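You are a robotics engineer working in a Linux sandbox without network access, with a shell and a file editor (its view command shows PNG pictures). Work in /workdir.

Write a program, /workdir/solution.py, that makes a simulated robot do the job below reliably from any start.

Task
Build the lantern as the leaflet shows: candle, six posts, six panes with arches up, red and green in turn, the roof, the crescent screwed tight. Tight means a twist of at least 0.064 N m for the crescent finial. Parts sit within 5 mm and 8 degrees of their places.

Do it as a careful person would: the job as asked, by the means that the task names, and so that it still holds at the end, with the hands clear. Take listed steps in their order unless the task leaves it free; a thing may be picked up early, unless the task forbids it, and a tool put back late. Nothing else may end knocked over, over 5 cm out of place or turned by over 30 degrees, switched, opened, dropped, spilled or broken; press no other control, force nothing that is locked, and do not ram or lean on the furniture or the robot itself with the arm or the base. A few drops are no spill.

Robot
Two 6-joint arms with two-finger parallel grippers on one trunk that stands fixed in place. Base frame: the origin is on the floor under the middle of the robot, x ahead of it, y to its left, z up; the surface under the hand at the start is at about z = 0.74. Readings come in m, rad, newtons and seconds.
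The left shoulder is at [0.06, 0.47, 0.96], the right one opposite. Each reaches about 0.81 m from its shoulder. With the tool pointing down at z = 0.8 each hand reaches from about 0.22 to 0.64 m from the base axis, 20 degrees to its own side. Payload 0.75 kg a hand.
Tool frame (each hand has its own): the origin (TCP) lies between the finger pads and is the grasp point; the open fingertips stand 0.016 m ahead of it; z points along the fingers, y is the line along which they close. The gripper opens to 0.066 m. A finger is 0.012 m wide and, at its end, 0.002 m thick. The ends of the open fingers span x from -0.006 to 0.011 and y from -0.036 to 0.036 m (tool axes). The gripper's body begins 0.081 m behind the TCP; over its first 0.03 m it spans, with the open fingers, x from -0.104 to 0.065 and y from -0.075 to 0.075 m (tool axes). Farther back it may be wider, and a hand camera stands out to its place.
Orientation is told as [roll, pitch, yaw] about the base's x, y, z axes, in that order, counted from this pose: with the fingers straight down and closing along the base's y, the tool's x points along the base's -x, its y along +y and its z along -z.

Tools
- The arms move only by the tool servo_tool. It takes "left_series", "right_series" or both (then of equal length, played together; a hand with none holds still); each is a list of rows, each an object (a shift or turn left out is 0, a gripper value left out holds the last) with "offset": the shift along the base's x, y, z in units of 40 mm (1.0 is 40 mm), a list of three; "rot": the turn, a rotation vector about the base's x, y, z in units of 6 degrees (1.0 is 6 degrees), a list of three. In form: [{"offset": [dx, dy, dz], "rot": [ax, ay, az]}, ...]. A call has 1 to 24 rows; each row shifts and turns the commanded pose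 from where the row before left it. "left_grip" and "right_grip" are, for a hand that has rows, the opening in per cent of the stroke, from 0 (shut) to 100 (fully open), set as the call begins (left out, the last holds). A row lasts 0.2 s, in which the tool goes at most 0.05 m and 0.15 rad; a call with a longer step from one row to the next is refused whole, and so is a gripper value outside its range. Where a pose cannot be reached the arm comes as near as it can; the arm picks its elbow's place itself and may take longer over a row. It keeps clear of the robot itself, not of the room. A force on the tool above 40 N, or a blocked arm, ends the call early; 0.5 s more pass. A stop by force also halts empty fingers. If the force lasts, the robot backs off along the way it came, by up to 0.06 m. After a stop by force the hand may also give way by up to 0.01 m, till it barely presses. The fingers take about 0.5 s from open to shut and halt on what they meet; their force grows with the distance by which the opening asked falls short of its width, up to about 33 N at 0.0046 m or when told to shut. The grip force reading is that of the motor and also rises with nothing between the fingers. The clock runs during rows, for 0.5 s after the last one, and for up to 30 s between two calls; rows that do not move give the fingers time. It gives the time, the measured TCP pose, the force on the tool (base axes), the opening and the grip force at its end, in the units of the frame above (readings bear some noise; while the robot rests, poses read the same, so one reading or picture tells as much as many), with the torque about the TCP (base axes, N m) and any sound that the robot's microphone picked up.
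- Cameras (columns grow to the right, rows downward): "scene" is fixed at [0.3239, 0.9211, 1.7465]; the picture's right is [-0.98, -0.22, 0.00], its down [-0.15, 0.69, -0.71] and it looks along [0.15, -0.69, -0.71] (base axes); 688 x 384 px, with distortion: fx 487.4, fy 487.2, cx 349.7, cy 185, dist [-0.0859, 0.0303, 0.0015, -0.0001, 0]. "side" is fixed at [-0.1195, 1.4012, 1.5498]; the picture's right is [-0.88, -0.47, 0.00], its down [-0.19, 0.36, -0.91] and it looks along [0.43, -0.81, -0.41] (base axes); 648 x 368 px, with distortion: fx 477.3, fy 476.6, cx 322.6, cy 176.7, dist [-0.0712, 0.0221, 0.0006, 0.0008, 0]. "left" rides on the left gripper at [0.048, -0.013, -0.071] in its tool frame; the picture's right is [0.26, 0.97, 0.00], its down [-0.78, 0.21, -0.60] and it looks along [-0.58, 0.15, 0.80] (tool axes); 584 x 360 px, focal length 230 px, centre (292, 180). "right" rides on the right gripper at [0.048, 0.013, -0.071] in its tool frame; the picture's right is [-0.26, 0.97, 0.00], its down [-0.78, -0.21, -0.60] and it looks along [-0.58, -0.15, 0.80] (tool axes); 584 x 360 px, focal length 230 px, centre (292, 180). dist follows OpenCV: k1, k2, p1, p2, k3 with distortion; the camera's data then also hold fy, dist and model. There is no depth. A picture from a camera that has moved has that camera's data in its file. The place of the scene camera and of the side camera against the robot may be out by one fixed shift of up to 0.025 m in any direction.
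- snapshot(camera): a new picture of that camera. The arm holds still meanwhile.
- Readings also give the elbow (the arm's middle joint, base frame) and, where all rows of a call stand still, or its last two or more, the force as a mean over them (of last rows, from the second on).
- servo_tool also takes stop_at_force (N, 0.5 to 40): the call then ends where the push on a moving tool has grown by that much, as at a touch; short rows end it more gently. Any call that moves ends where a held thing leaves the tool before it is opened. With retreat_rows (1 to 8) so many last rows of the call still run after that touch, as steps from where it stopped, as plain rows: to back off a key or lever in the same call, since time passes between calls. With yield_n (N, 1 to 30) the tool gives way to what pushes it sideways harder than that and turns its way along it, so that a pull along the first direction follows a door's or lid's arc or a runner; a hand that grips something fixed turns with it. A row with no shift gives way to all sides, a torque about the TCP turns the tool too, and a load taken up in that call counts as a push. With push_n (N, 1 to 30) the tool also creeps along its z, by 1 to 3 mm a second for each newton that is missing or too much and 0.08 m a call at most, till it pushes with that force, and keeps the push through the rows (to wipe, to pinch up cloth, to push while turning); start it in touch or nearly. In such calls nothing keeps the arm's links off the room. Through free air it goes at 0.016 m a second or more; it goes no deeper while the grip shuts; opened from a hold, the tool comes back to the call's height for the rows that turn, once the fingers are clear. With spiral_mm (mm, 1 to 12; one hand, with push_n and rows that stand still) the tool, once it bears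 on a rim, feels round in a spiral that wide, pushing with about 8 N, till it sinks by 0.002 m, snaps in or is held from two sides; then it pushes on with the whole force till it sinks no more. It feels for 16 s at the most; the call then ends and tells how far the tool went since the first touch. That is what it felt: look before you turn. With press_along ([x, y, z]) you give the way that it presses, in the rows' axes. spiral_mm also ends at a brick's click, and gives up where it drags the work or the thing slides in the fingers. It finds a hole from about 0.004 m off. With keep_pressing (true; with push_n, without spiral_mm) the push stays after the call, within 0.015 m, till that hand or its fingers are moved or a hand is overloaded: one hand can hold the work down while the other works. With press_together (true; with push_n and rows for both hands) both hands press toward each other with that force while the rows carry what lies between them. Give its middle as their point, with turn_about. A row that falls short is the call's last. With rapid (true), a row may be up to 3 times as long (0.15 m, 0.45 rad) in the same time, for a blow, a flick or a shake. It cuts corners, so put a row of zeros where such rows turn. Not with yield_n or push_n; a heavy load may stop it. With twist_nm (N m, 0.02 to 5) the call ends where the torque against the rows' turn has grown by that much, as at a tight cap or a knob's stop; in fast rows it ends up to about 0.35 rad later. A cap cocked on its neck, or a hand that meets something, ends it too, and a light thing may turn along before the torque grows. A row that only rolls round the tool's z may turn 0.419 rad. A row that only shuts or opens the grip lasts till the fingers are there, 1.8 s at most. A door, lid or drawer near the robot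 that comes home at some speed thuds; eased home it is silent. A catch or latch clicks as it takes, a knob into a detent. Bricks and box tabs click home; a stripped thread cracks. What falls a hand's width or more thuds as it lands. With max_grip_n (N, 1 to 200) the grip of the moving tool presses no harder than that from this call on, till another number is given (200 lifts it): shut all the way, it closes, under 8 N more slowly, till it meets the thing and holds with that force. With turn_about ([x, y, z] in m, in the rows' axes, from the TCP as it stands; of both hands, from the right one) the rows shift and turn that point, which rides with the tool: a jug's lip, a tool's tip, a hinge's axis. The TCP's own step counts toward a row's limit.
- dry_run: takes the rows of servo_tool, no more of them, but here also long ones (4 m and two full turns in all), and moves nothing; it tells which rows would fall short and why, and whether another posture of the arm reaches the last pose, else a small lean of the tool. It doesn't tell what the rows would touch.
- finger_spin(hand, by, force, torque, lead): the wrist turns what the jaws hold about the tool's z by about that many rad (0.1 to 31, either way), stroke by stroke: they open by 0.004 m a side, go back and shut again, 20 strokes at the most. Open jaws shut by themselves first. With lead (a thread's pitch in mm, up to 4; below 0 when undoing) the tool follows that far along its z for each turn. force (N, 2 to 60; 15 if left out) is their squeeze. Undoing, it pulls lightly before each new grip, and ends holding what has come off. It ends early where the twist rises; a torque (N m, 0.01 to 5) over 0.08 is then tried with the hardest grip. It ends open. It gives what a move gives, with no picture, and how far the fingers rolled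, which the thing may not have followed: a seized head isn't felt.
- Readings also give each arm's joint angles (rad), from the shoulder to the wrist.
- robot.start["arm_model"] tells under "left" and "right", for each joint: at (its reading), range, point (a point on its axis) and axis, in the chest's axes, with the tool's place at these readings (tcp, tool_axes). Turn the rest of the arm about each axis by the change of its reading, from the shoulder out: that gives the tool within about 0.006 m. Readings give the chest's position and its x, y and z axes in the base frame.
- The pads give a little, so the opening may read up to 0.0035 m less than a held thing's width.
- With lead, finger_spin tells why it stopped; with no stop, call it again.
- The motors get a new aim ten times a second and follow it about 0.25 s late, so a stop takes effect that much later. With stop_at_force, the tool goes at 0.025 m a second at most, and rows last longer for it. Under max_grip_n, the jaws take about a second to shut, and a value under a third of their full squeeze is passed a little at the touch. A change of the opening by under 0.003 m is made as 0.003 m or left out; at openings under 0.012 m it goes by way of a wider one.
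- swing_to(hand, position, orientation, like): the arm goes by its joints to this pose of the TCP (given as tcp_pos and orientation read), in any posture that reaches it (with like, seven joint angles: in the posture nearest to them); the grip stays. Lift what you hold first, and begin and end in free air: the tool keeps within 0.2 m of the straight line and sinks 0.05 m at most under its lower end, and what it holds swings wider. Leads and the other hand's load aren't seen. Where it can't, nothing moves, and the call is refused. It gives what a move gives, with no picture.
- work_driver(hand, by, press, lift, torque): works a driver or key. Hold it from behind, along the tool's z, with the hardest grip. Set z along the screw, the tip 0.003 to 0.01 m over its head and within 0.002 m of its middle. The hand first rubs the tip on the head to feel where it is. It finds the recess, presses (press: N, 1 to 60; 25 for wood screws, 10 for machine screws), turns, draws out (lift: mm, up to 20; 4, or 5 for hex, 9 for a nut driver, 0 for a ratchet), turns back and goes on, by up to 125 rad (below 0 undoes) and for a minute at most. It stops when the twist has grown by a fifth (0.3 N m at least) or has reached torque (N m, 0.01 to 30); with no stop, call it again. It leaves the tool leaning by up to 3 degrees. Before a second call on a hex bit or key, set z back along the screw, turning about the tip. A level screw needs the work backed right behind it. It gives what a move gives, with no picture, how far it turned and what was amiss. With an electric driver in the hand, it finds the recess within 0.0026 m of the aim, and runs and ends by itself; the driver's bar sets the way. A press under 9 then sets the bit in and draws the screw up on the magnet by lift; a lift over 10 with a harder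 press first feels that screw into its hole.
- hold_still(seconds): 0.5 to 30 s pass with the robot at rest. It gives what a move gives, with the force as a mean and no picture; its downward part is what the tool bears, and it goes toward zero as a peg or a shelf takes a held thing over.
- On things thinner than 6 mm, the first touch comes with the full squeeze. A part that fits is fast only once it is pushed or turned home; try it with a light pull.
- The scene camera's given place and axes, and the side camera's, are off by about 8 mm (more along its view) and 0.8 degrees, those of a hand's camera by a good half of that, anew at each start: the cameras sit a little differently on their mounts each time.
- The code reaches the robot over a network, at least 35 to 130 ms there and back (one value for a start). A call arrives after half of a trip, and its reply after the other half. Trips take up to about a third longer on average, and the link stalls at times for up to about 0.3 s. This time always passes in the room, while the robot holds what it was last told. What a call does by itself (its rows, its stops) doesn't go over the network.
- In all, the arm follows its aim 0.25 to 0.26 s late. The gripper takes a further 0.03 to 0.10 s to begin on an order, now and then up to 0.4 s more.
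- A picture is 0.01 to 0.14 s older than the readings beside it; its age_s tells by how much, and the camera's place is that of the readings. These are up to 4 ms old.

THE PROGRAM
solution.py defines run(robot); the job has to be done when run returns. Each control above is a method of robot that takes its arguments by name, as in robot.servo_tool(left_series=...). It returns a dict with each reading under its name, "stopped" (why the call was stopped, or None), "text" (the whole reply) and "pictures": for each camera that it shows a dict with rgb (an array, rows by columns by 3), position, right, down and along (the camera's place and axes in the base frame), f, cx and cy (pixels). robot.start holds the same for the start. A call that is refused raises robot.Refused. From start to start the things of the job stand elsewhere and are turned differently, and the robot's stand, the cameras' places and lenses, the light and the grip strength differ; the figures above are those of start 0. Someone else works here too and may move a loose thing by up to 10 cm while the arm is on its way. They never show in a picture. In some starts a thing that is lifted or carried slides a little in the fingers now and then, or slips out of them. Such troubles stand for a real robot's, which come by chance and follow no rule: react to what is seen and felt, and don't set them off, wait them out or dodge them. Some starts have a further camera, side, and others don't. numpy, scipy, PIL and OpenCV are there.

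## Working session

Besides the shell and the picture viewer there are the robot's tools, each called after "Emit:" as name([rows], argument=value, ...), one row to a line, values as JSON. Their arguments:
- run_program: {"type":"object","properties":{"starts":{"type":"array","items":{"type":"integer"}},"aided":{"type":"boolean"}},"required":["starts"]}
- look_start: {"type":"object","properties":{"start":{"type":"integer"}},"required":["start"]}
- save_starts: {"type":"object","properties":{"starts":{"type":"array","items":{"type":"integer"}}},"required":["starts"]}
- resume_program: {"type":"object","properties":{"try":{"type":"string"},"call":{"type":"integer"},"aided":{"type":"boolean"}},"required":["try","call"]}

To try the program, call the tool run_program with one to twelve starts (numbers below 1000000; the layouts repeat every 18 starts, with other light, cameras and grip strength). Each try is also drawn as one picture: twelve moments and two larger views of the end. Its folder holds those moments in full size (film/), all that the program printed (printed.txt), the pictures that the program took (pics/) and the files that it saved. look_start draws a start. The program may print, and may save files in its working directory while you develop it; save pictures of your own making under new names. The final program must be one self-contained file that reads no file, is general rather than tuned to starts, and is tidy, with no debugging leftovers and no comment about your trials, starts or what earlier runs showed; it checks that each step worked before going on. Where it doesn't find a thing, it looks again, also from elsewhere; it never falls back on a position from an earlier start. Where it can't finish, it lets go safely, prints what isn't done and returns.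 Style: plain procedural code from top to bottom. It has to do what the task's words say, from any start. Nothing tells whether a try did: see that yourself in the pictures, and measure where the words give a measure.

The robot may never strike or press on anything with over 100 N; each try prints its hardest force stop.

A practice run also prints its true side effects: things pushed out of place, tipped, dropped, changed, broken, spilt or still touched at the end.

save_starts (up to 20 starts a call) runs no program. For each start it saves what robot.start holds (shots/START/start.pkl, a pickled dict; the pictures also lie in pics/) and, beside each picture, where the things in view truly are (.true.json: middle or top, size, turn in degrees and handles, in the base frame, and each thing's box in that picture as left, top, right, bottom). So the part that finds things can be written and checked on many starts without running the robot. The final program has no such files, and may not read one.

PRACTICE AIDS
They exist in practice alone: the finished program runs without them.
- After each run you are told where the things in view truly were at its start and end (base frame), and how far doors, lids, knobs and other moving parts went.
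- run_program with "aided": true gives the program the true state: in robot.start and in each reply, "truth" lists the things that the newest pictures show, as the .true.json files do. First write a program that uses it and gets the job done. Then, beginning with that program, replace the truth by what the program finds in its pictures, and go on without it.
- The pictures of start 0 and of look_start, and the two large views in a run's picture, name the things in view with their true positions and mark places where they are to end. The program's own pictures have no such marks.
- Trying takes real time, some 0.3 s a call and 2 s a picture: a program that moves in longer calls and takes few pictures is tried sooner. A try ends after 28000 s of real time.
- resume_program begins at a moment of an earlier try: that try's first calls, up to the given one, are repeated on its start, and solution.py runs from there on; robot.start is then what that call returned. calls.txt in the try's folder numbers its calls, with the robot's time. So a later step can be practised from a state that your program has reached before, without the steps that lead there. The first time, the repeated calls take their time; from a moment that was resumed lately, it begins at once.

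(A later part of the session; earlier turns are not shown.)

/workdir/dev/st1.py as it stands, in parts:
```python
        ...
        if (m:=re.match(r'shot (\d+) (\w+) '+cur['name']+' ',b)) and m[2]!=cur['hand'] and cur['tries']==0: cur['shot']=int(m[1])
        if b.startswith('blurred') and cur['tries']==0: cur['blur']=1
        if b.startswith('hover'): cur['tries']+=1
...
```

Emit:
run_program(starts=[257,258,259,260,261,262,263,264,265,266,267,268], aided=true)

```text
start 257: the program ran to its end; ended at 1459 s after 1080 calls; force stops 0; side effects: none; picture: runs/049_start257/film.png
truly, at the start (base frame, m): lantern base middle [0.528, 0.005, 0.768], turned -177.0 degrees; battery candle middle [0.381, 0.125, 0.785], turned 152.0 degrees; brass post middle [0.345, 0.34, 0.817], turned -90.0 degrees; red pane middle [0.378, -0.147, 0.816], turned -90.0 degrees; brass post middle [0.345, 0.28, 0.817], turned -90.0 degrees; green pane middle [0.453, -0.147, 0.816], turned -90.0 degrees; brass post middle [0.345, 0.22, 0.817], turned -90.0 degrees; red pane middle [0.528, -0.147, 0.816], turned -90.0 degrees; brass post middle [0.405, 0.34, 0.817], turned -90.0 degrees; green pane middle [0.378, -0.232, 0.816], turned -90.0 degrees; brass post middle [0.405, 0.28, 0.817], turned -90.0 degrees; red pane middle [0.453, -0.232, 0.816], turned -90.0 degrees; brass post middle [0.405, 0.22, 0.817], turned -90.0 degrees; green pane middle [0.528, -0.232, 0.816], turned -90.0 degrees; lantern roof middle [0.547, 0.25, 0.796], turned 97.0 degrees; crescent finial middle [0.351, -0.034, 0.761], turned 48.0 degrees
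truly, at the end (base frame, m): lantern base middle [0.383, 0.087, 0.768], turned 174.0 degrees; battery candle middle [0.383, 0.087, 0.797], turned 26.0 degrees; brass post middle [0.355, 0.149, 0.821], turned -123.0 degrees; red pane middle [0.378, 0.028, 0.82], turned -6.0 degrees; brass post middle [0.422, 0.142, 0.821], turned -97.0 degrees; green pane middle [0.431, 0.052, 0.82], turned -125.0 degrees; brass post middle [0.451, 0.08, 0.821], turned -71.0 degrees; red pane middle [0.335, 0.12, 0.82], turned -126.0 degrees; brass post middle [0.315, 0.093, 0.821], turned -128.0 degrees; green pane middle [0.329, 0.063, 0.82], turned 115.0 degrees; brass post middle [0.343, 0.031, 0.821], turned -127.0 degrees; red pane middle [0.437, 0.11, 0.82], turned -66.0 degrees; brass post middle [0.411, 0.024, 0.821], turned -102.0 degrees; green pane middle [0.389, 0.143, 0.82], turned -6.0 degrees; lantern roof middle [0.384, 0.087, 0.911], turned 54.0 degrees; crescent finial middle [0.384, 0.087, 0.972], turned -29.0 degrees
The lantern is built.

start 258: the program ran to its end; ended at 1269 s after 949 calls; force stops 0; side effects: none; picture: runs/049_start258/film.png
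truly, at the start (base frame, m): lantern base middle [0.546, 0.03, 0.768], turned 41.0 degrees; battery candle middle [0.318, 0.094, 0.785], turned -89.0 degrees; brass post middle [0.345, 0.322, 0.817], turned -90.0 degrees; red pane middle [0.38, -0.165, 0.816], turned -90.0 degrees; brass post middle [0.345, 0.262, 0.817], turned -90.0 degrees; green pane middle [0.455, -0.165, 0.816], turned -90.0 degrees; brass post middle [0.345, 0.202, 0.817], turned -90.0 degrees; red pane middle [0.53, -0.164, 0.816], turned -90.0 degrees; brass post middle [0.405, 0.323, 0.817], turned -90.0 degrees; green pane middle [0.38, -0.25, 0.816], turned -90.0 degrees; brass post middle [0.405, 0.263, 0.817], turned -90.0 degrees; red pane middle [0.455, -0.25, 0.816], turned -90.0 degrees; brass post middle [0.405, 0.203, 0.817], turned -90.0 degrees; green pane middle [0.53, -0.249, 0.816], turned -90.0 degrees; lantern roof middle [0.574, 0.325, 0.796], turned -179.0 degrees; crescent finial middle [0.595, -0.136, 0.761], turned -57.0 degrees
truly, at the end (base frame, m): lantern base middle [0.389, 0.069, 0.768], turned 55.0 degrees; battery candle middle [0.389, 0.069, 0.797], turned 56.0 degrees; brass post middle [0.36, 0.131, 0.821], turned -125.0 degrees; red pane middle [0.34, 0.102, 0.82], turned 55.0 degrees; brass post middle [0.427, 0.124, 0.822], turned -94.0 degrees; green pane middle [0.437, 0.034, 0.82], turned -125.0 degrees; brass post middle [0.456, 0.062, 0.822], turned -90.0 degrees; red pane middle [0.383, 0.01, 0.82], turned 175.0 degrees; brass post middle [0.321, 0.075, 0.821], turned -129.0 degrees; green pane middle [0.335, 0.045, 0.82], turned -65.0 degrees; brass post middle [0.351, 0.013, 0.822], turned -128.0 degrees; red pane middle [0.442, 0.094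, 0.82], turned -65.0 degrees; brass post middle [0.417, 0.007, 0.822], turned -114.0 degrees; green pane middle [0.395, 0.127, 0.82], turned -5.0 degrees; lantern roof middle [0.388, 0.069, 0.911], turned 173.0 degrees; crescent finial middle [0.388, 0.069, 0.972], turned -30.0 degrees
The lantern is built.

start 259: the program ran to its end; ended at 1284 s after 952 calls; force stops 0; side effects: none; picture: runs/049_start259/film.png
truly, at the start (base frame, m): lantern base middle [0.472, -0.009, 0.768], turned -90.0 degrees; battery candle middle [0.278, 0.038, 0.785], turned -101.0 degrees; brass post middle [0.297, 0.28, 0.817], turned -90.0 degrees; red pane middle [0.33, -0.207, 0.816], turned -90.0 degrees; brass post middle [0.297, 0.22, 0.817], turned -90.0 degrees; green pane middle [0.405, -0.207, 0.816], turned -90.0 degrees; brass post middle [0.297, 0.16, 0.817], turned -90.0 degrees; red pane middle [0.48, -0.207, 0.816], turned -90.0 degrees; brass post middle [0.357, 0.28, 0.817], turned -90.0 degrees; green pane middle [0.33, -0.292, 0.816], turned -90.0 degrees; brass post middle [0.357, 0.22, 0.817], turned -90.0 degrees; red pane middle [0.405, -0.292, 0.816], turned -90.0 degrees; brass post middle [0.357, 0.16, 0.817], turned -90.0 degrees; green pane middle [0.48, -0.292, 0.816], turned -90.0 degrees; lantern roof middle [0.533, 0.205, 0.796], turned 100.0 degrees; crescent finial middle [0.339, -0.109, 0.761], turned -47.0 degrees
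truly, at the end (base frame, m): lantern base middle [0.326, 0.017, 0.768], turned -73.0 degrees; battery candle middle [0.327, 0.018, 0.797], turned -129.0 degrees; brass post middle [0.306, 0.083, 0.821], turned -133.0 degrees; red pane middle [0.383, 0.035, 0.82], turned 107.0 degrees; brass post middle [0.373, 0.068, 0.821], turned -76.0 degrees; green pane middle [0.37, -0.022, 0.82], turned -133.0 degrees; brass post middle [0.392, 0.002, 0.822], turned -38.0 degrees; red pane middle [0.284, 0.058, 0.82], turned -133.0 degrees; brass post middle [0.261, 0.033, 0.822], turned -128.0 degrees; green pane middle [0.34, 0.075, 0.82], turned -13.0 degrees; brass post middle [0.28, -0.033, 0.821], turned -123.0 degrees; red pane middle [0.314, -0.04, 0.82], turned 168.0 degrees; brass post middle [0.346, -0.047, 0.822], turned -65.0 degrees; green pane middle [0.27, 0.0, 0.82], turned -73.0 degrees; lantern roof middle [0.327, 0.018, 0.911], turned 48.0 degrees; crescent finial middle [0.327, 0.018, 0.972], turned -37.0 degrees
The lantern is built.

start 260: the program ran to its end; ended at 1339 s after 996 calls; force stops 0; side effects: none; picture: runs/049_start260/film.png
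truly, at the start (base frame, m): lantern base middle [0.537, 0.007, 0.768], turned 47.0 degrees; battery candle middle [0.384, 0.357, 0.785], turned -16.0 degrees; brass post middle [0.336, 0.296, 0.817], turned -89.0 degrees; red pane middle [0.374, -0.191, 0.816], turned -89.0 degrees; brass post middle [0.337, 0.236, 0.817], turned -89.0 degrees; green pane middle [0.449, -0.19, 0.816], turned -89.0 degrees; brass post middle [0.337, 0.176, 0.817], turned -89.0 degrees; red pane middle [0.524, -0.189, 0.816], turned -89.0 degrees; brass post middle [0.396, 0.297, 0.817], turned -89.0 degrees; green pane middle [0.375, -0.276, 0.816], turned -89.0 degrees; brass post middle [0.397, 0.237, 0.817], turned -89.0 degrees; red pane middle [0.45, -0.275, 0.816], turned -89.0 degrees; brass post middle [0.397, 0.177, 0.817], turned -89.0 degrees; green pane middle [0.525, -0.274, 0.816], turned -89.0 degrees; lantern roof middle [0.564, 0.326, 0.796], turned 19.0 degrees; crescent finial middle [0.586, -0.22, 0.761], turned 178.0 degrees
truly, at the end (base frame, m): lantern base middle [0.364, 0.035, 0.768], turned 54.0 degrees; battery candle middle [0.366, 0.034, 0.798], turned 98.0 degrees; brass post middle [0.298, 0.042, 0.822], turned -123.0 degrees; red pane middle [0.318, 0.068, 0.82], turned -126.0 degrees; brass post middle [0.325, -0.019, 0.822], turned -118.0 degrees; green pane middle [0.412, 0.001, 0.82], turned -125.0 degrees; brass post middle [0.432, 0.028, 0.821], turned -129.0 degrees; red pane middle [0.359, -0.024, 0.82], turned 175.0 degrees; brass post middle [0.336, 0.097, 0.821], turned -136.0 degrees; green pane middle [0.371, 0.093, 0.82], turned -6.0 degrees; brass post middle [0.404, 0.089, 0.822], turned -119.0 degrees; red pane middle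 [0.418, 0.059, 0.82], turned -66.0 degrees; brass post middle [0.393, -0.027, 0.821], turned -158.0 degrees; green pane middle [0.311, 0.011, 0.82], turned -66.0 degrees; lantern roof middle [0.364, 0.035, 0.911], turned -6.0 degrees; crescent finial middle [0.364, 0.035, 0.972], turned -33.0 degrees
The lantern is built.

start 261: the program ran to its end; ended at 1261 s after 903 calls; force stops 0; side effects: none; picture: runs/049_start261/film.png
truly, at the start (base frame, m): lantern base middle [0.475, 0.027, 0.768], turned -90.0 degrees; battery candle middle [0.361, 0.122, 0.785], turned -178.0 degrees; brass post middle [0.302, 0.318, 0.817], turned -90.0 degrees; red pane middle [0.332, -0.17, 0.816], turned -90.0 degrees; brass post middle [0.302, 0.258, 0.817], turned -90.0 degrees; green pane middle [0.407, -0.17, 0.816], turned -90.0 degrees; brass post middle [0.301, 0.198, 0.817], turned -90.0 degrees; red pane middle [0.482, -0.171, 0.816], turned -90.0 degrees; brass post middle [0.362, 0.318, 0.817], turned -90.0 degrees; green pane middle [0.331, -0.255, 0.816], turned -90.0 degrees; brass post middle [0.362, 0.258, 0.817], turned -90.0 degrees; red pane middle [0.406, -0.255, 0.816], turned -90.0 degrees; brass post middle [0.361, 0.198, 0.817], turned -90.0 degrees; green pane middle [0.481, -0.256, 0.816], turned -90.0 degrees; lantern roof middle [0.481, 0.287, 0.796], turned -180.0 degrees; crescent finial middle [0.401, -0.098, 0.761], turned -168.0 degrees
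truly, at the end (base frame, m): lantern base middle [0.347, 0.056, 0.768], turned -90.0 degrees; battery candle middle [0.347, 0.056, 0.797], turned 106.0 degrees; brass post middle [0.288, 0.09, 0.821], turned -120.0 degrees; red pane middle [0.289, 0.057, 0.82], turned -90.0 degrees; brass post middle [0.289, 0.022, 0.822], turned -122.0 degrees; green pane middle [0.318, 0.107, 0.82], turned 29.0 degrees; brass post middle [0.347, -0.012, 0.822], turned -86.0 degrees; red pane middle [0.377, 0.005, 0.82], turned -150.0 degrees; brass post middle [0.348, 0.123, 0.821], turned -122.0 degrees; green pane middle [0.406, 0.056, 0.82], turned 89.0 degrees; brass post middle [0.407, 0.089, 0.821], turned -122.0 degrees; red pane middle [0.378, 0.106, 0.82], turned -30.0 degrees; brass post middle [0.406, 0.023, 0.822], turned -81.0 degrees; green pane middle [0.317, 0.005, 0.82], turned -30.0 degrees; lantern roof middle [0.346, 0.057, 0.911], turned 148.0 degrees; crescent finial middle [0.346, 0.057, 0.972], turned -35.0 degrees
The lantern is built.

start 262: the program ran to its end; ended at 1433 s after 1075 calls; force stops 0; side effects: none; picture: runs/049_start262/film.png
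truly, at the start (base frame, m): lantern base middle [0.49, 0.054, 0.768], turned 165.0 degrees; battery candle middle [0.273, 0.184, 0.785], turned -42.0 degrees; brass post middle [0.303, 0.385, 0.817], turned -91.0 degrees; red pane middle [0.332, -0.103, 0.816], turned -91.0 degrees; brass post middle [0.303, 0.325, 0.817], turned -91.0 degrees; green pane middle [0.407, -0.104, 0.816], turned -91.0 degrees; brass post middle [0.302, 0.265, 0.817], turned -91.0 degrees; red pane middle [0.482, -0.105, 0.816], turned -91.0 degrees; brass post middle [0.363, 0.384, 0.817], turned -91.0 degrees; green pane middle [0.331, -0.188, 0.816], turned -91.0 degrees; brass post middle [0.363, 0.324, 0.817], turned -91.0 degrees; red pane middle [0.406, -0.189, 0.816], turned -91.0 degrees; brass post middle [0.362, 0.264, 0.817], turned -91.0 degrees; green pane middle [0.481, -0.19, 0.816], turned -91.0 degrees; lantern roof middle [0.548, 0.42, 0.796], turned 17.0 degrees; crescent finial middle [0.32, 0.035, 0.779], turned -91.0 degrees
truly, at the end (base frame, m): lantern base middle [0.351, 0.062, 0.768], turned 167.0 degrees; battery candle middle [0.353, 0.061, 0.798], turned -175.0 degrees; brass post middle [0.332, 0.128, 0.822], turned -102.0 degrees; red pane middle [0.408, 0.08, 0.82], turned -73.0 degrees; brass post middle [0.398, 0.112, 0.822], turned -101.0 degrees; green pane middle [0.394, 0.022, 0.82], turned -133.0 degrees; brass post middle [0.417, 0.048, 0.822], turned -99.0 degrees; red pane middle [0.308, 0.102, 0.82], turned -133.0 degrees; brass post middle [0.285, 0.078, 0.821], turned -129.0 degrees; green pane middle [0.295, 0.046, 0.82], turned -73.0 degrees; brass post middle [0.304, 0.013, 0.821], turned -139.0 degrees; red pane middle [0.338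, 0.005, 0.82], turned -13.0 degrees; brass post middle [0.371, -0.003, 0.821], turned -106.0 degrees; green pane middle [0.366, 0.119, 0.82], turned -14.0 degrees; lantern roof middle [0.352, 0.061, 0.911], turned -14.0 degrees; crescent finial middle [0.352, 0.061, 0.972], turned 149.0 degrees
The lantern is built.

start 263: the program ran to its end; ended at 1486 s after 1095 calls; force stops 0; side effects: none; picture: runs/049_start263/film.png
truly, at the start (base frame, m): lantern base middle [0.591, 0.056, 0.768], turned -2.0 degrees; battery candle middle [0.376, 0.158, 0.785], turned 103.0 degrees; brass post middle [0.395, 0.39, 0.817], turned -90.0 degrees; red pane middle [0.428, -0.098, 0.816], turned -90.0 degrees; brass post middle [0.395, 0.33, 0.817], turned -90.0 degrees; green pane middle [0.503, -0.098, 0.816], turned -90.0 degrees; brass post middle [0.395, 0.27, 0.817], turned -90.0 degrees; red pane middle [0.578, -0.097, 0.816], turned -90.0 degrees; brass post middle [0.455, 0.39, 0.817], turned -90.0 degrees; green pane middle [0.428, -0.183, 0.816], turned -90.0 degrees; brass post middle [0.455, 0.33, 0.817], turned -90.0 degrees; red pane middle [0.503, -0.183, 0.816], turned -90.0 degrees; brass post middle [0.455, 0.27, 0.817], turned -90.0 degrees; green pane middle [0.578, -0.182, 0.816], turned -90.0 degrees; lantern roof middle [0.61, 0.286, 0.796], turned 119.0 degrees; crescent finial middle [0.423, -0.004, 0.761], turned 86.0 degrees
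truly, at the end (base frame, m): lantern base middle [0.433, 0.137, 0.768], turned -7.0 degrees; battery candle middle [0.433, 0.137, 0.797], turned -40.0 degrees; brass post middle [0.406, 0.198, 0.822], turned -99.0 degrees; red pane middle [0.386, 0.172, 0.82], turned -126.0 degrees; brass post middle [0.474, 0.192, 0.821], turned -92.0 degrees; green pane middle [0.379, 0.113, 0.82], turned -66.0 degrees; brass post middle [0.501, 0.129, 0.821], turned -156.0 degrees; red pane middle [0.427, 0.078, 0.82], turned -7.0 degrees; brass post middle [0.366, 0.144, 0.822], turned -135.0 degrees; green pane middle [0.478, 0.102, 0.82], turned -127.0 degrees; brass post middle [0.393, 0.082, 0.822], turned -101.0 degrees; red pane middle [0.487, 0.16, 0.82], turned -67.0 degrees; brass post middle [0.46, 0.074, 0.821], turned -98.0 degrees; green pane middle [0.44, 0.195, 0.82], turned -7.0 degrees; lantern roof middle [0.436, 0.136, 0.911], turned 113.0 degrees; crescent finial middle [0.436, 0.136, 0.972], turned -19.0 degrees
The lantern is built.

start 264: the program ran to its end; ended at 1314 s after 964 calls; force stops 0; side effects: none; picture: runs/049_start264/film.png
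truly, at the start (base frame, m): lantern base middle [0.521, 0.031, 0.768], turned -88.0 degrees; battery candle middle [0.384, 0.126, 0.785], turned 83.0 degrees; brass post middle [0.336, 0.315, 0.817], turned -88.0 degrees; red pane middle [0.387, -0.171, 0.816], turned -88.0 degrees; brass post middle [0.338, 0.255, 0.817], turned -88.0 degrees; green pane middle [0.462, -0.169, 0.816], turned -88.0 degrees; brass post middle [0.34, 0.195, 0.817], turned -88.0 degrees; red pane middle [0.537, -0.166, 0.816], turned -88.0 degrees; brass post middle [0.396, 0.317, 0.817], turned -88.0 degrees; green pane middle [0.39, -0.256, 0.816], turned -88.0 degrees; brass post middle [0.398, 0.257, 0.817], turned -88.0 degrees; red pane middle [0.465, -0.253, 0.816], turned -88.0 degrees; brass post middle [0.4, 0.197, 0.817], turned -88.0 degrees; green pane middle [0.54, -0.251, 0.816], turned -88.0 degrees; lantern roof middle [0.566, 0.256, 0.796], turned 155.0 degrees; crescent finial middle [0.473, -0.106, 0.761], turned -30.0 degrees
truly, at the end (base frame, m): lantern base middle [0.37, 0.059, 0.768], turned -67.0 degrees; battery candle middle [0.37, 0.059, 0.797], turned -13.0 degrees; brass post middle [0.302, 0.067, 0.821], turned -130.0 degrees; red pane middle [0.323, 0.095, 0.82], turned -127.0 degrees; brass post middle [0.329, 0.005, 0.821], turned -124.0 degrees; green pane middle [0.416, 0.024, 0.82], turned -126.0 degrees; brass post middle [0.438, 0.052, 0.821], turned -122.0 degrees; red pane middle [0.362, 0.001, 0.82], turned 173.0 degrees; brass post middle [0.342, 0.122, 0.821], turned -98.0 degrees; green pane middle [0.377, 0.118, 0.82], turned -7.0 degrees; brass post middle [0.409, 0.114, 0.822], turned -93.0 degrees; red pane middle [0.424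, 0.083, 0.82], turned -67.0 degrees; brass post middle [0.397, -0.003, 0.821], turned -105.0 degrees; green pane middle [0.316, 0.036, 0.82], turned -67.0 degrees; lantern roof middle [0.37, 0.059, 0.911], turned 112.0 degrees; crescent finial middle [0.37, 0.059, 0.972], turned -24.0 degrees
The lantern is built.

start 265: the program ran to its end; ended at 1412 s after 1091 calls; force stops 0; side effects: none; picture: runs/049_start265/film.png
truly, at the start (base frame, m): lantern base middle [0.528, 0.03, 0.768], turned -91.0 degrees; battery candle middle [0.331, 0.082, 0.785], turned 68.0 degrees; brass post middle [0.36, 0.324, 0.817], turned -91.0 degrees; red pane middle [0.382, -0.164, 0.816], turned -91.0 degrees; brass post middle [0.359, 0.264, 0.817], turned -91.0 degrees; green pane middle [0.457, -0.166, 0.816], turned -91.0 degrees; brass post middle [0.358, 0.204, 0.817], turned -91.0 degrees; red pane middle [0.532, -0.168, 0.816], turned -91.0 degrees; brass post middle [0.42, 0.322, 0.817], turned -91.0 degrees; green pane middle [0.38, -0.249, 0.816], turned -91.0 degrees; brass post middle [0.419, 0.262, 0.817], turned -91.0 degrees; red pane middle [0.455, -0.251, 0.816], turned -91.0 degrees; brass post middle [0.418, 0.203, 0.817], turned -91.0 degrees; green pane middle [0.53, -0.253, 0.816], turned -91.0 degrees; lantern roof middle [0.588, 0.246, 0.796], turned -96.0 degrees; crescent finial middle [0.386, -0.092, 0.761], turned 161.0 degrees
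truly, at the end (base frame, m): lantern base middle [0.379, 0.059, 0.768], turned -77.0 degrees; battery candle middle [0.378, 0.06, 0.798], turned -175.0 degrees; brass post middle [0.314, 0.079, 0.822], turned -102.0 degrees; red pane middle [0.363, 0.003, 0.82], turned 164.0 degrees; brass post middle [0.33, 0.013, 0.822], turned -142.0 degrees; green pane middle [0.419, 0.017, 0.82], turned -137.0 degrees; brass post middle [0.444, 0.04, 0.821], turned -133.0 degrees; red pane middle [0.339, 0.103, 0.82], turned -136.0 degrees; brass post middle [0.362, 0.124, 0.822], turned -104.0 degrees; green pane middle [0.323, 0.047, 0.82], turned -77.0 degrees; brass post middle [0.428, 0.107, 0.821], turned -105.0 degrees; red pane middle [0.436, 0.074, 0.82], turned -77.0 degrees; brass post middle [0.395, -0.005, 0.822], turned -70.0 degrees; green pane middle [0.396, 0.116, 0.82], turned -17.0 degrees; lantern roof middle [0.379, 0.061, 0.911], turned -138.0 degrees; crescent finial middle [0.38, 0.061, 0.972], turned -30.0 degrees
The lantern is built.

start 266: the program ran to its end; ended at 1533 s after 1074 calls; force stops 0; side effects: none; picture: runs/049_start266/film.png
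truly, at the start (base frame, m): lantern base middle [0.497, 0.014, 0.768], turned -1.0 degrees; battery candle middle [0.367, 0.134, 0.785], turned 157.0 degrees; brass post middle [0.359, 0.339, 0.817], turned -91.0 degrees; red pane middle [0.381, -0.149, 0.816], turned -91.0 degrees; brass post middle [0.358, 0.279, 0.817], turned -91.0 degrees; green pane middle [0.456, -0.151, 0.816], turned -91.0 degrees; brass post middle [0.357, 0.219, 0.817], turned -91.0 degrees; red pane middle [0.531, -0.153, 0.816], turned -91.0 degrees; brass post middle [0.419, 0.337, 0.817], turned -91.0 degrees; green pane middle [0.379, -0.234, 0.816], turned -91.0 degrees; brass post middle [0.418, 0.277, 0.817], turned -91.0 degrees; red pane middle [0.454, -0.236, 0.816], turned -91.0 degrees; brass post middle [0.417, 0.217, 0.817], turned -91.0 degrees; green pane middle [0.529, -0.238, 0.816], turned -91.0 degrees; lantern roof middle [0.563, 0.284, 0.796], turned -91.0 degrees; crescent finial middle [0.371, -0.012, 0.779], turned -91.0 degrees
truly, at the end (base frame, m): lantern base middle [0.398, 0.075, 0.768], turned -7.0 degrees; battery candle middle [0.398, 0.075, 0.797], turned 31.0 degrees; brass post middle [0.372, 0.136, 0.822], turned -93.0 degrees; red pane middle [0.351, 0.11, 0.82], turned -127.0 degrees; brass post middle [0.439, 0.13, 0.821], turned -89.0 degrees; green pane middle [0.445, 0.04, 0.82], turned -126.0 degrees; brass post middle [0.465, 0.067, 0.822], turned -133.0 degrees; red pane middle [0.392, 0.016, 0.82], turned 173.0 degrees; brass post middle [0.33, 0.083, 0.821], turned -124.0 degrees; green pane middle [0.344, 0.052, 0.82], turned 113.0 degrees; brass post middle [0.357, 0.02, 0.821], turned -120.0 degrees; red pane middle [0.452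, 0.099, 0.82], turned -66.0 degrees; brass post middle [0.424, 0.014, 0.822], turned -163.0 degrees; green pane middle [0.405, 0.133, 0.82], turned -7.0 degrees; lantern roof middle [0.399, 0.075, 0.911], turned -127.0 degrees; crescent finial middle [0.399, 0.075, 0.972], turned -23.0 degrees
The lantern is built.

start 267: the program ran to its end; ended at 1376 s after 1026 calls; force stops 0; side effects: none; picture: runs/049_start267/film.png
truly, at the start (base frame, m): lantern base middle [0.506, 0.006, 0.768], turned -22.0 degrees; battery candle middle [0.341, 0.101, 0.785], turned 35.0 degrees; brass post middle [0.342, 0.307, 0.817], turned -90.0 degrees; red pane middle [0.373, -0.181, 0.816], turned -90.0 degrees; brass post middle [0.342, 0.247, 0.817], turned -90.0 degrees; green pane middle [0.448, -0.181, 0.816], turned -90.0 degrees; brass post middle [0.341, 0.187, 0.817], turned -90.0 degrees; red pane middle [0.523, -0.181, 0.816], turned -90.0 degrees; brass post middle [0.402, 0.307, 0.817], turned -90.0 degrees; green pane middle [0.373, -0.266, 0.816], turned -90.0 degrees; brass post middle [0.402, 0.247, 0.817], turned -90.0 degrees; red pane middle [0.448, -0.266, 0.816], turned -90.0 degrees; brass post middle [0.401, 0.187, 0.817], turned -90.0 degrees; green pane middle [0.523, -0.266, 0.816], turned -90.0 degrees; lantern roof middle [0.569, 0.255, 0.796], turned -132.0 degrees; crescent finial middle [0.347, -0.097, 0.761], turned 144.0 degrees
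truly, at the end (base frame, m): lantern base middle [0.36, 0.049, 0.768], turned -13.0 degrees; battery candle middle [0.36, 0.049, 0.797], turned -39.0 degrees; brass post middle [0.294, 0.064, 0.821], turned -136.0 degrees; red pane middle [0.317, 0.089, 0.82], turned -133.0 degrees; brass post middle [0.314, -0.001, 0.821], turned -135.0 degrees; green pane middle [0.401, 0.01, 0.82], turned -133.0 degrees; brass post middle [0.426, 0.035, 0.822], turned -139.0 degrees; red pane middle [0.346, -0.008, 0.82], turned 168.0 degrees; brass post middle [0.34, 0.114, 0.821], turned -105.0 degrees; green pane middle [0.374, 0.106, 0.82], turned -13.0 degrees; brass post middle [0.406, 0.099, 0.822], turned -102.0 degrees; red pane middle [0.416, 0.066, 0.82], turned -73.0 degrees; brass post middle [0.38, -0.016, 0.821], turned -79.0 degrees; green pane middle [0.304, 0.033, 0.82], turned -73.0 degrees; lantern roof middle [0.359, 0.048, 0.911], turned -133.0 degrees; crescent finial middle [0.359, 0.048, 0.972], turned -28.0 degrees
The lantern is built.

start 268: the program ran to its end; ended at 1477 s after 1091 calls; force stops 0; side effects: none; picture: runs/049_start268/film.png
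truly, at the start (base frame, m): lantern base middle [0.504, -0.021, 0.768], turned -146.0 degrees; battery candle middle [0.332, 0.062, 0.785], turned 95.0 degrees; brass post middle [0.289, 0.286, 0.817], turned -89.0 degrees; red pane middle [0.333, -0.201, 0.816], turned -89.0 degrees; brass post middle [0.29, 0.226, 0.817], turned -89.0 degrees; green pane middle [0.408, -0.199, 0.816], turned -89.0 degrees; brass post middle [0.291, 0.166, 0.817], turned -89.0 degrees; red pane middle [0.482, -0.198, 0.816], turned -89.0 degrees; brass post middle [0.349, 0.287, 0.817], turned -89.0 degrees; green pane middle [0.334, -0.286, 0.816], turned -89.0 degrees; brass post middle [0.35, 0.227, 0.817], turned -89.0 degrees; red pane middle [0.409, -0.284, 0.816], turned -89.0 degrees; brass post middle [0.351, 0.167, 0.817], turned -89.0 degrees; green pane middle [0.484, -0.282, 0.816], turned -89.0 degrees; lantern roof middle [0.511, 0.277, 0.796], turned -151.0 degrees; crescent finial middle [0.542, -0.18, 0.761], turned -3.0 degrees
truly, at the end (base frame, m): lantern base middle [0.334, 0.027, 0.768], turned -131.0 degrees; battery candle middle [0.335, 0.028, 0.798], turned 68.0 degrees; brass post middle [0.312, 0.092, 0.821], turned -97.0 degrees; red pane middle [0.29, 0.066, 0.82], turned -131.0 degrees; brass post middle [0.379, 0.078, 0.821], turned -102.0 degrees; green pane middle [0.378, -0.012, 0.82], turned -131.0 degrees; brass post middle [0.399, 0.014, 0.822], turned -40.0 degrees; red pane middle [0.389, 0.046, 0.82], turned -72.0 degrees; brass post middle [0.268, 0.039, 0.822], turned -131.0 degrees; green pane middle [0.345, 0.085, 0.82], turned -11.0 degrees; brass post middle [0.289, -0.024, 0.821], turned -124.0 degrees; red pane middle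 [0.321, -0.031, 0.82], turned 169.0 degrees; brass post middle [0.356, -0.038, 0.821], turned -119.0 degrees; green pane middle [0.278, 0.008, 0.82], turned -71.0 degrees; lantern roof middle [0.334, 0.028, 0.911], turned 168.0 degrees; crescent finial middle [0.334, 0.028, 0.972], turned -29.0 degrees
The lantern is built.
```

```bash
cd /workdir; for d in runs/049_*; do echo "$d: stopped $(grep -c STOPPED $d/log.txt) trouble $(grep -c TROUBLE $d/log.txt) lost $(grep -c LOST $d/log.txt) inserts $(grep -c '] insert' $d/log.txt) hovers $(grep -c '] hover' $d/log.txt) anew $(grep -c 'side True' $d/log.txt) sounds $(grep -c SOUND $d/log.txt)"; grep -E "STOPPED|TROUBLE|LOST|Traceback" $d/log.txt | cut -c1-170; done
```

```text
runs/049_start257: stopped 1 trouble 1 lost 0 inserts 14 hovers 16 anew 14 sounds 0
[ 209.5 c123] STOPPED servo_tool stopped in row 3 (left hand): the held thing left the tool; the commanded pose is now the measured one
[ 211.9 c124] TROUBLE move_base stopped in row 3 (left hand): the held thing left the tool; the commanded pose is now the measured one
runs/049_start258: stopped 0 trouble 0 lost 0 inserts 14 hovers 15 anew 7 sounds 0
runs/049_start259: stopped 0 trouble 0 lost 0 inserts 14 hovers 15 anew 10 sounds 0
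runs/049_start260: stopped 0 trouble 0 lost 0 inserts 14 hovers 16 anew 7 sounds 0
runs/049_start261: stopped 0 trouble 0 lost 0 inserts 14 hovers 15 anew 7 sounds 0
runs/049_start262: stopped 0 trouble 0 lost 0 inserts 14 hovers 17 anew 10 sounds 0
runs/049_start263: stopped 0 trouble 1 lost 0 inserts 15 hovers 16 anew 10 sounds 0
[ 336.8 c225] TROUBLE install the left arm cannot go straight there
runs/049_start264: stopped 0 trouble 0 lost 0 inserts 14 hovers 15 anew 7 sounds 0
runs/049_start265: stopped 0 trouble 0 lost 0 inserts 14 hovers 17 anew 7 sounds 0
runs/049_start266: stopped 0 trouble 1 lost 0 inserts 14 hovers 17 anew 9 sounds 0
[1134.9 c800] TROUBLE start_thread the left hand missed the crescent
runs/049_start267: stopped 0 trouble 0 lost 0 inserts 14 hovers 15 anew 6 sounds 0
runs/049_start268: stopped 0 trouble 1 lost 0 inserts 14 hovers 17 anew 11 sounds 0
[1069.1 c794] TROUBLE start_thread the left hand missed the crescent
```

```bash
cd /workdir; sed -i "s/if b.startswith('blurred')/if b.startswith(('blurred','side True'))/" dev/st1.py; python3 dev/st1.py 049 2>&1 | tail -30; grep -h "] tight\|straightened" runs/049_*/log.txt | cut -c1-100
```

```text
Traceback (most recent call last):
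  File "/workdir/dev/st1.py", line 16, in <module>
    if b.startswith('seen') and cur['seen'] is None: cur['seen']=np.array(b[b.index('[')+1:-1].split(),float)
                                                                 ~~~~~~~~^^^^^^^^^^^^^^^^^^^^^^^^^^^^^^^^^^^^
ValueError: could not convert string to float: '0.57]'
[1427.2 c1057] tight 0.61 -0.07
[1436.7 c1071] straightened -0.0 0.0
[1239.3 c926] tight 0.59 -0.09
[1249.8 c940] straightened -0.04 0.01
[1255.8 c929] tight 0.24 -0.2
[1265.9 c943] straightened 0.01 -0.0
[1306.6 c975] tight -0.19 -0.23
[1315.2 c987] straightened -0.0 0.0
[1235.1 c882] tight -0.13 -0.09
[1242.6 c894] straightened -0.02 0.0
[1402.3 c1053] tight 0.24 -0.11
[1411.3 c1066] straightened -0.01 0.01
[1456.8 c1073] tight -0.03 -0.08
[1466.3 c1086] straightened -0.0 -0.0
[1282.4 c941] tight 0.38 -0.12
[1292.2 c955] straightened -0.01 -0.0
[1380.7 c1068] tight -0.02 -0.18
[1391.7 c1082] straightened -0.03 0.0
[1500.2 c1052] tight -0.09 -0.21
[1510.7 c1065] straightened 0.0 0.0
[1340.1 c1002] tight 0.23 -0.06
[1349.7 c1016] straightened 0.0 -0.0
[1449.5 c1070] tight -0.25 -0.23
[1458.5 c1082] straightened -0.01 -0.01
```

```bash
cd /workdir; sed -i "s/b\[b.index('\[')+1:-1\]/b[b.index('[')+1:b.index(']')]/" dev/st1.py; python3 dev/st1.py 049 2>&1 | tail -30; echo; grep -B22 -A12 "TROUBLE" runs/049_start263/log.txt | cut -c1-150
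```

```text
post 0.45 n 2 retries 0 stalled 1 blur 0 miss rms 1.78 max 2.5 dist 0.27
post 0.6 n 71 retries 4 stalled 18 blur 14 miss rms 3.69 max 29.6 dist 0.28
pane 0.3 n 1 retries 0 stalled 1 blur 0 miss rms 1.86 max 1.9 dist 0.28
pane 0.45 n 10 retries 1 stalled 5 blur 1 miss rms 1.61 max 3.7 dist 0.28
pane 0.6 n 61 retries 4 stalled 28 blur 4 miss rms 1.55 max 6.2 dist 0.29
candle 0.6 n 12 retries 0 stalled 12 blur 0 miss rms 2.04 max 3.2 dist 0.26
roof 0.6 n 12 retries 0 stalled 5 blur 0 miss rms 1.66 max 3.9 dist 0.28
049_start257 post 3 2 [ 0.84  0.09 18.34] 0.66
049_start260 pane 3 2 [ 5.12  3.53 19.14] 0.85
049_start262 post 5 2 [ 1.32  0.46 11.12] 0.74
049_start262 pane 0 2 [ 4.74 -3.5  18.74] 0.8
049_start265 pane 2 2 [-3.67 -0.15 18.69] 0.59
049_start265 pane 0 2 [ 4.14 -2.33 18.98] 0.72
049_start266 post 4 3 [ 2.99 -0.4  18.28] 0.86
049_start268 post 4 2 [ 4.08 -2.76  0.35] 0.77
049_start268 pane 5 2 [ 0.28 -0.29 13.72] 0.74

[ 309.7 c202] side False True
[ 313.4 c204]   shot 49 right base 0.80/387/s1.3
[ 313.4 c204]   shot 49 right post 0 0.84/54/s1.8 MOVED
[ 317.9 c209]   shot 50 left base 0.65/75/s0.8
[ 317.9 c209]   shot 50 left post 0 0.65/65/s3.8 MOVED
[ 317.9 c210]   shot 51 right base 0.79/378/s2.1
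[ 317.9 c210]   shot 51 right post 0 0.81/58/s2.7
[ 321.2 c213] side True True
[ 323.6 c215]   shot 52 right base 0.81/392/s1.0
[ 323.6 c215]   shot 52 right post 0 0.65/44/s2.6 MOVED
[ 323.6 c215] hover post 0 [-11.7    7.88  29.66]
[ 327.6 c218]   feel 0 [-0.62  0.9  25.58] [-10.09   4.24  10.81]
[ 329.3 c219]   down [ 5.9  -5.48  7.71] [7.9, -4.7, 19.0]
[ 329.3 c220]   shot 53 left base none
[ 329.3 c220]   shot 53 left post 0 0.83/32/s4.0 MOVED
[ 329.3 c221]   shot 54 right base 0.81/377/s0.3
[ 329.3 c221]   shot 54 right post 0 0.69/28/s2.4 MOVED
[ 329.3 c221]   seen [-26.07  14.09   1.67] 0.93
[ 329.3 c221] side True True
[ 334.1 c223]   shot 55 right base 0.74/356/s1.5
[ 334.1 c223]   shot 55 right post 0 0.80/51/s3.1
[ 334.1 c223]   seen [-26.75  16.22   0.68] 0.89
[ 336.8 c225] TROUBLE install the left arm cannot go straight there
[ 338.6 c228]   shot 56 left post 0 0.92/27/s1.3
[ 339.6 c230]   shot 57 right base 0.74/373/s1.4
[ 339.6 c230] endings post 0 {'left': [0.03, 0.08, 0.2], 'right': []}
[ 339.6 c230] insert post 0 left [-0.35  0.71  1.41 -1.1   1.13  1.89]
[ 344.6 c232]   shot 58 left base none
[ 344.6 c232]   shot 58 left post 0 0.91/27/s1.0
[ 344.6 c232] side False True
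[ 344.6 c233]   shot 59 right base 0.74/361/s2.0
[ 344.6 c233]   shot 59 right post 0 0.89/65/s3.2
[ 348.6 c237]   shot 60 left base none
[ 348.6 c237]   shot 60 left post 0 0.92/26/s1.0
[ 348.6 c238]   shot 61 right base 0.74/362/s1.2
```

```bash
cd /workdir; for s in 266 268; do grep -B16 -A14 "TROUBLE" runs/049_start$s/log.txt | cut -c1-170; echo ======; done; grep -B14 -A12 "STOPPED" runs/049_start257/log.txt | cut -c1-170
```

```text
[1110.8 c784]   seen [ 3.04  0.46 -0.51] 0.41
[1110.8 c784]   seen [ 3.04  0.46 -0.51] 0.41
[1116.0 c788]   shot 222 right base 0.76/217/s0.4
[1116.0 c788]   shot 222 right roof 0.74/409/s1.8
[1116.0 c789]   shot 223 left base none
[1116.0 c789]   shot 223 left roof 0.71/293/s1.0
[1116.0 c789] TRUTH roof [0.398, 0.075] roo r1 z911 t0 y-1
[1116.0 c789] seat roof [  1.06  -1.06  -0.59   2.34  -1.21 -25.41]
[1116.0 c789] TRUTH roof [0.398, 0.075] roo r1 z911 t0 y-1
[1116.0 c789] seat roof [  1.06  -1.06  -0.59   2.34  -1.21 -25.41]
[1116.0 c789] CHECKPOINT roof call 789
[1121.3 c791]   shot 224 left crescent 0.80/117/s1.7
[1121.3 c791] pick crescent left lean 0.01 [ 0.  0. 41.] [-0.09  0.57  1.67 -0.    0.92 -0.09]
[1125.7 c793]   shot 225 left crescent 0.76/104/s1.4
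[1130.6 c797] at grip crescent [ 0.16  0.89  0.96  2.65  0.28 -1.22]
[1131.6 c798] gripped 5.0 3.0
[1134.9 c800] TROUBLE start_thread the left hand missed the crescent
[1144.6 c806]   shot 226 left base 0.76/232/s0.9
[1147.5 c808]   shot 227 left crescent 0.81/121/s1.8
[1147.5 c808] pick crescent left lean 0.01 [ 0. -0. 41.] [-0.09  0.57  1.67  0.    0.93 -0.12]
[1153.8 c810]   shot 228 left crescent 0.73/105/s1.0
[1156.4 c812] at grip crescent [ 0.72  0.19 -0.83  0.15  0.83  6.79]
[1157.4 c813] gripped 2.0 3.0
[1158.8 c815]   shot 229 left crescent 0.77/58/s1.1
[1166.7 c818]   shot 230 left roof 0.72/253/s1.2
[1166.7 c818]   shot 230 left crescent 0.78/57/s2.1
[1166.7 c818] side False False
[1170.8 c820]   shot 231 right roof 0.77/239/s0.8
[1170.8 c820]   shot 231 right crescent 0.79/99/s0.7
[1173.1 c823]   shot 232 left roof 0.74/217/s0.7
[1173.1 c823]   shot 232 left crescent 0.70/57/s0.9
======
[1018.2 c767] TRUTH roof [0.334, 0.027] roo r1 z911 t0 y0
[1018.2 c767] seat roof [ 0.66 -0.82 -0.65  0.58 -1.53  9.65]
[1018.2 c767] TRUTH roof [0.334, 0.027] roo r1 z911 t0 y0
[1018.2 c767] seat roof [ 0.66 -0.82 -0.65  0.58 -1.53  9.65]
[1018.2 c767] CHECKPOINT roof call 767
[1026.6 c770]   shot 219 right crescent 0.79/147/s2.6
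[1026.6 c770] pick crescent right lean 0.27 [-1.88  7.01  2.5 ] [ 0.64  0.81  1.3  -0.2   0.73 -0.72]
[1034.1 c773]   shot 220 right crescent 0.80/118/s1.7
[1037.7 c776] at grip crescent [-0.49 -0.29  0.27 -0.14 -1.08 -0.09]
[1038.7 c777] gripped 25.2 26.4
[1040.3 c779]   shot 221 right crescent 0.82/109/s0.8
[1040.3 c779] handover crescent [ 0.  0. 41.] [0.66 0.47 1.33 1.12 1.34 1.  ] [-1.21  0.36  1.19  0.56  1.16  1.53]
[1054.9 c784]   shot 222 left crescent 0.73/103/s0.8
[1059.5 c786]   shot 223 left crescent 0.79/89/s1.2
[1065.3 c791] at grip crescent [-2.47 -1.14  1.99 -6.13 -1.79 -2.25]
[1066.3 c792] gripped 4.8 3.0
[1069.1 c794] TROUBLE start_thread the left hand missed the crescent
[1074.6 c800]   shot 224 right crescent 0.80/109/s0.6
[1084.1 c803]   shot 225 left base 0.64/250/s1.1
[1084.1 c803] handover crescent [ 0.  0. 41.] [0.6  0.48 1.55 1.08 1.21 0.99] [-1.12  0.42  1.38  0.4   0.71  1.62]
[1090.7 c806]   shot 226 left crescent 0.82/76/s0.5
[1094.3 c808]   shot 227 left crescent 0.80/90/s0.9
[1099.1 c812] at grip crescent [ 0.53  1.64 -0.71 -4.82  0.38 -4.72]
[1100.1 c813] gripped 2.0 3.0
[1103.1 c816]   shot 228 left crescent 0.74/64/s0.8
[1103.1 c817]   shot 229 right crescent 0.62/97/s1.3
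[1112.8 c820]   shot 230 left roof 0.66/328/s1.3
[1112.8 c820]   shot 230 left crescent 0.69/64/s0.9
[1112.8 c820] side False False
[1117.5 c822]   shot 231 right roof 0.81/303/s0.7
[1117.5 c822]   shot 231 right crescent 0.84/105/s1.2
======
[ 194.5 c109] drawn [-4.3   0.75  1.28] [-2.73 -8.66 12.85 -0.89  1.4  -8.82] [22.1, -23.5, -9.2]
[ 195.7 c110] drawn [-3.66 -2.8   1.25] [ -7.14  -7.54   6.2   -2.24  11.92 -16.28] [22.2, -20.8, -10.1]
[ 196.8 c111] drawn [-4.23 -3.62  1.26] [-12.14 -10.11   8.93  -7.75   9.77 -15.39] [19.8, -15.1, -10.5]
[ 198.0 c112] drawn [-4.32 -3.09  0.66] [-18.28 -14.75  18.07  -7.98  -0.05 -20.03] [22.6, -17.7, -9.4]
[ 199.1 c113] drawn [-3.23 -2.35  0.12] [-23.19 -15.71  19.83  -7.33  -1.45 -25.82] [22.2, -15.0, -10.0]
[ 200.3 c114] drawn [-2.25 -0.84 -0.47] [-25.78 -16.13  21.55  -8.61  -1.27 -27.36] [22.5, -14.4, -8.9]
[ 201.4 c115] drawn [-0.94 -0.04 -1.25] [-25.53 -13.86  19.25 -15.24   3.07 -20.09] [21.1, -13.2, -9.2]
[ 202.6 c116] drawn [ 0.02  1.21 -2.27] [-24.76 -11.75  20.53 -14.54   2.22 -21.22] [21.3, -13.8, -8.1]
[ 203.8 c117] drawn [-0.07  1.95 -2.32] [-23.46  -8.5   17.82 -14.24  10.38 -23.12] [20.6, -13.5, -7.4]
[ 204.9 c118] drawn [ 0.31  2.63 -3.48] [-21.05  -5.3   19.59 -14.77  11.19 -21.9 ] [20.7, -15.9, -6.9]
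[ 206.1 c119] drawn [-0.65  2.99 -4.27] [-19.62  -3.28  26.87 -14.13   5.41 -24.11] [20.6, -15.8, -6.7]
[ 207.2 c120] drawn [-0.67  2.84 -5.41] [-17.67   2.93  27.17 -16.47   9.27 -19.47] [20.3, -16.7, -5.0]
[ 208.4 c121] drawn [-2.4   3.11 -6.86] [-17.7   10.39  28.15 -16.45  15.29 -23.47] [21.3, -17.8, -1.2]
[ 209.5 c122] drawn [ -6.38   2.82 -10.39] [-23.16  19.74  36.34 -11.39  12.6  -22.35] [23.2, -17.1, 2.2]
[ 209.5 c123] STOPPED servo_tool stopped in row 3 (left hand): the held thing left the tool; the commanded pose is now the measured one
[ 211.9 c124] TROUBLE move_base stopped in row 3 (left hand): the held thing left the tool; the commanded pose is now the measured one
[ 219.8 c131]   shot 36 left base X0.20/451/s2.2
[ 226.2 c133]   shot 37 left base X0.17/450/s2.2
[ 226.2 c134]   shot 38 left base X0.27/429/s4.8
[ 233.3 c136]   shot 39 left base X0.24/476/s3.4
[ 242.4 c142] detect base 0.76
[ 250.2 c144]   shot 43 left base 0.78/548/s1.9
[ 250.2 c145]   shot 44 left base 0.77/553/s1.0
[ 250.2 c145] base at [np.float64(0.558), np.float64(0.635)]
[ 250.2 c145] building place [390.    90.   751.25] [np.float64(0.503), np.float64(0.65)]
[ 250.2 c145] base grip left [-0.9   0.75  1.38  0.05  1.05  1.23]
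[ 255.9 c147]   shot 45 left base 0.68/366/s1.1
```

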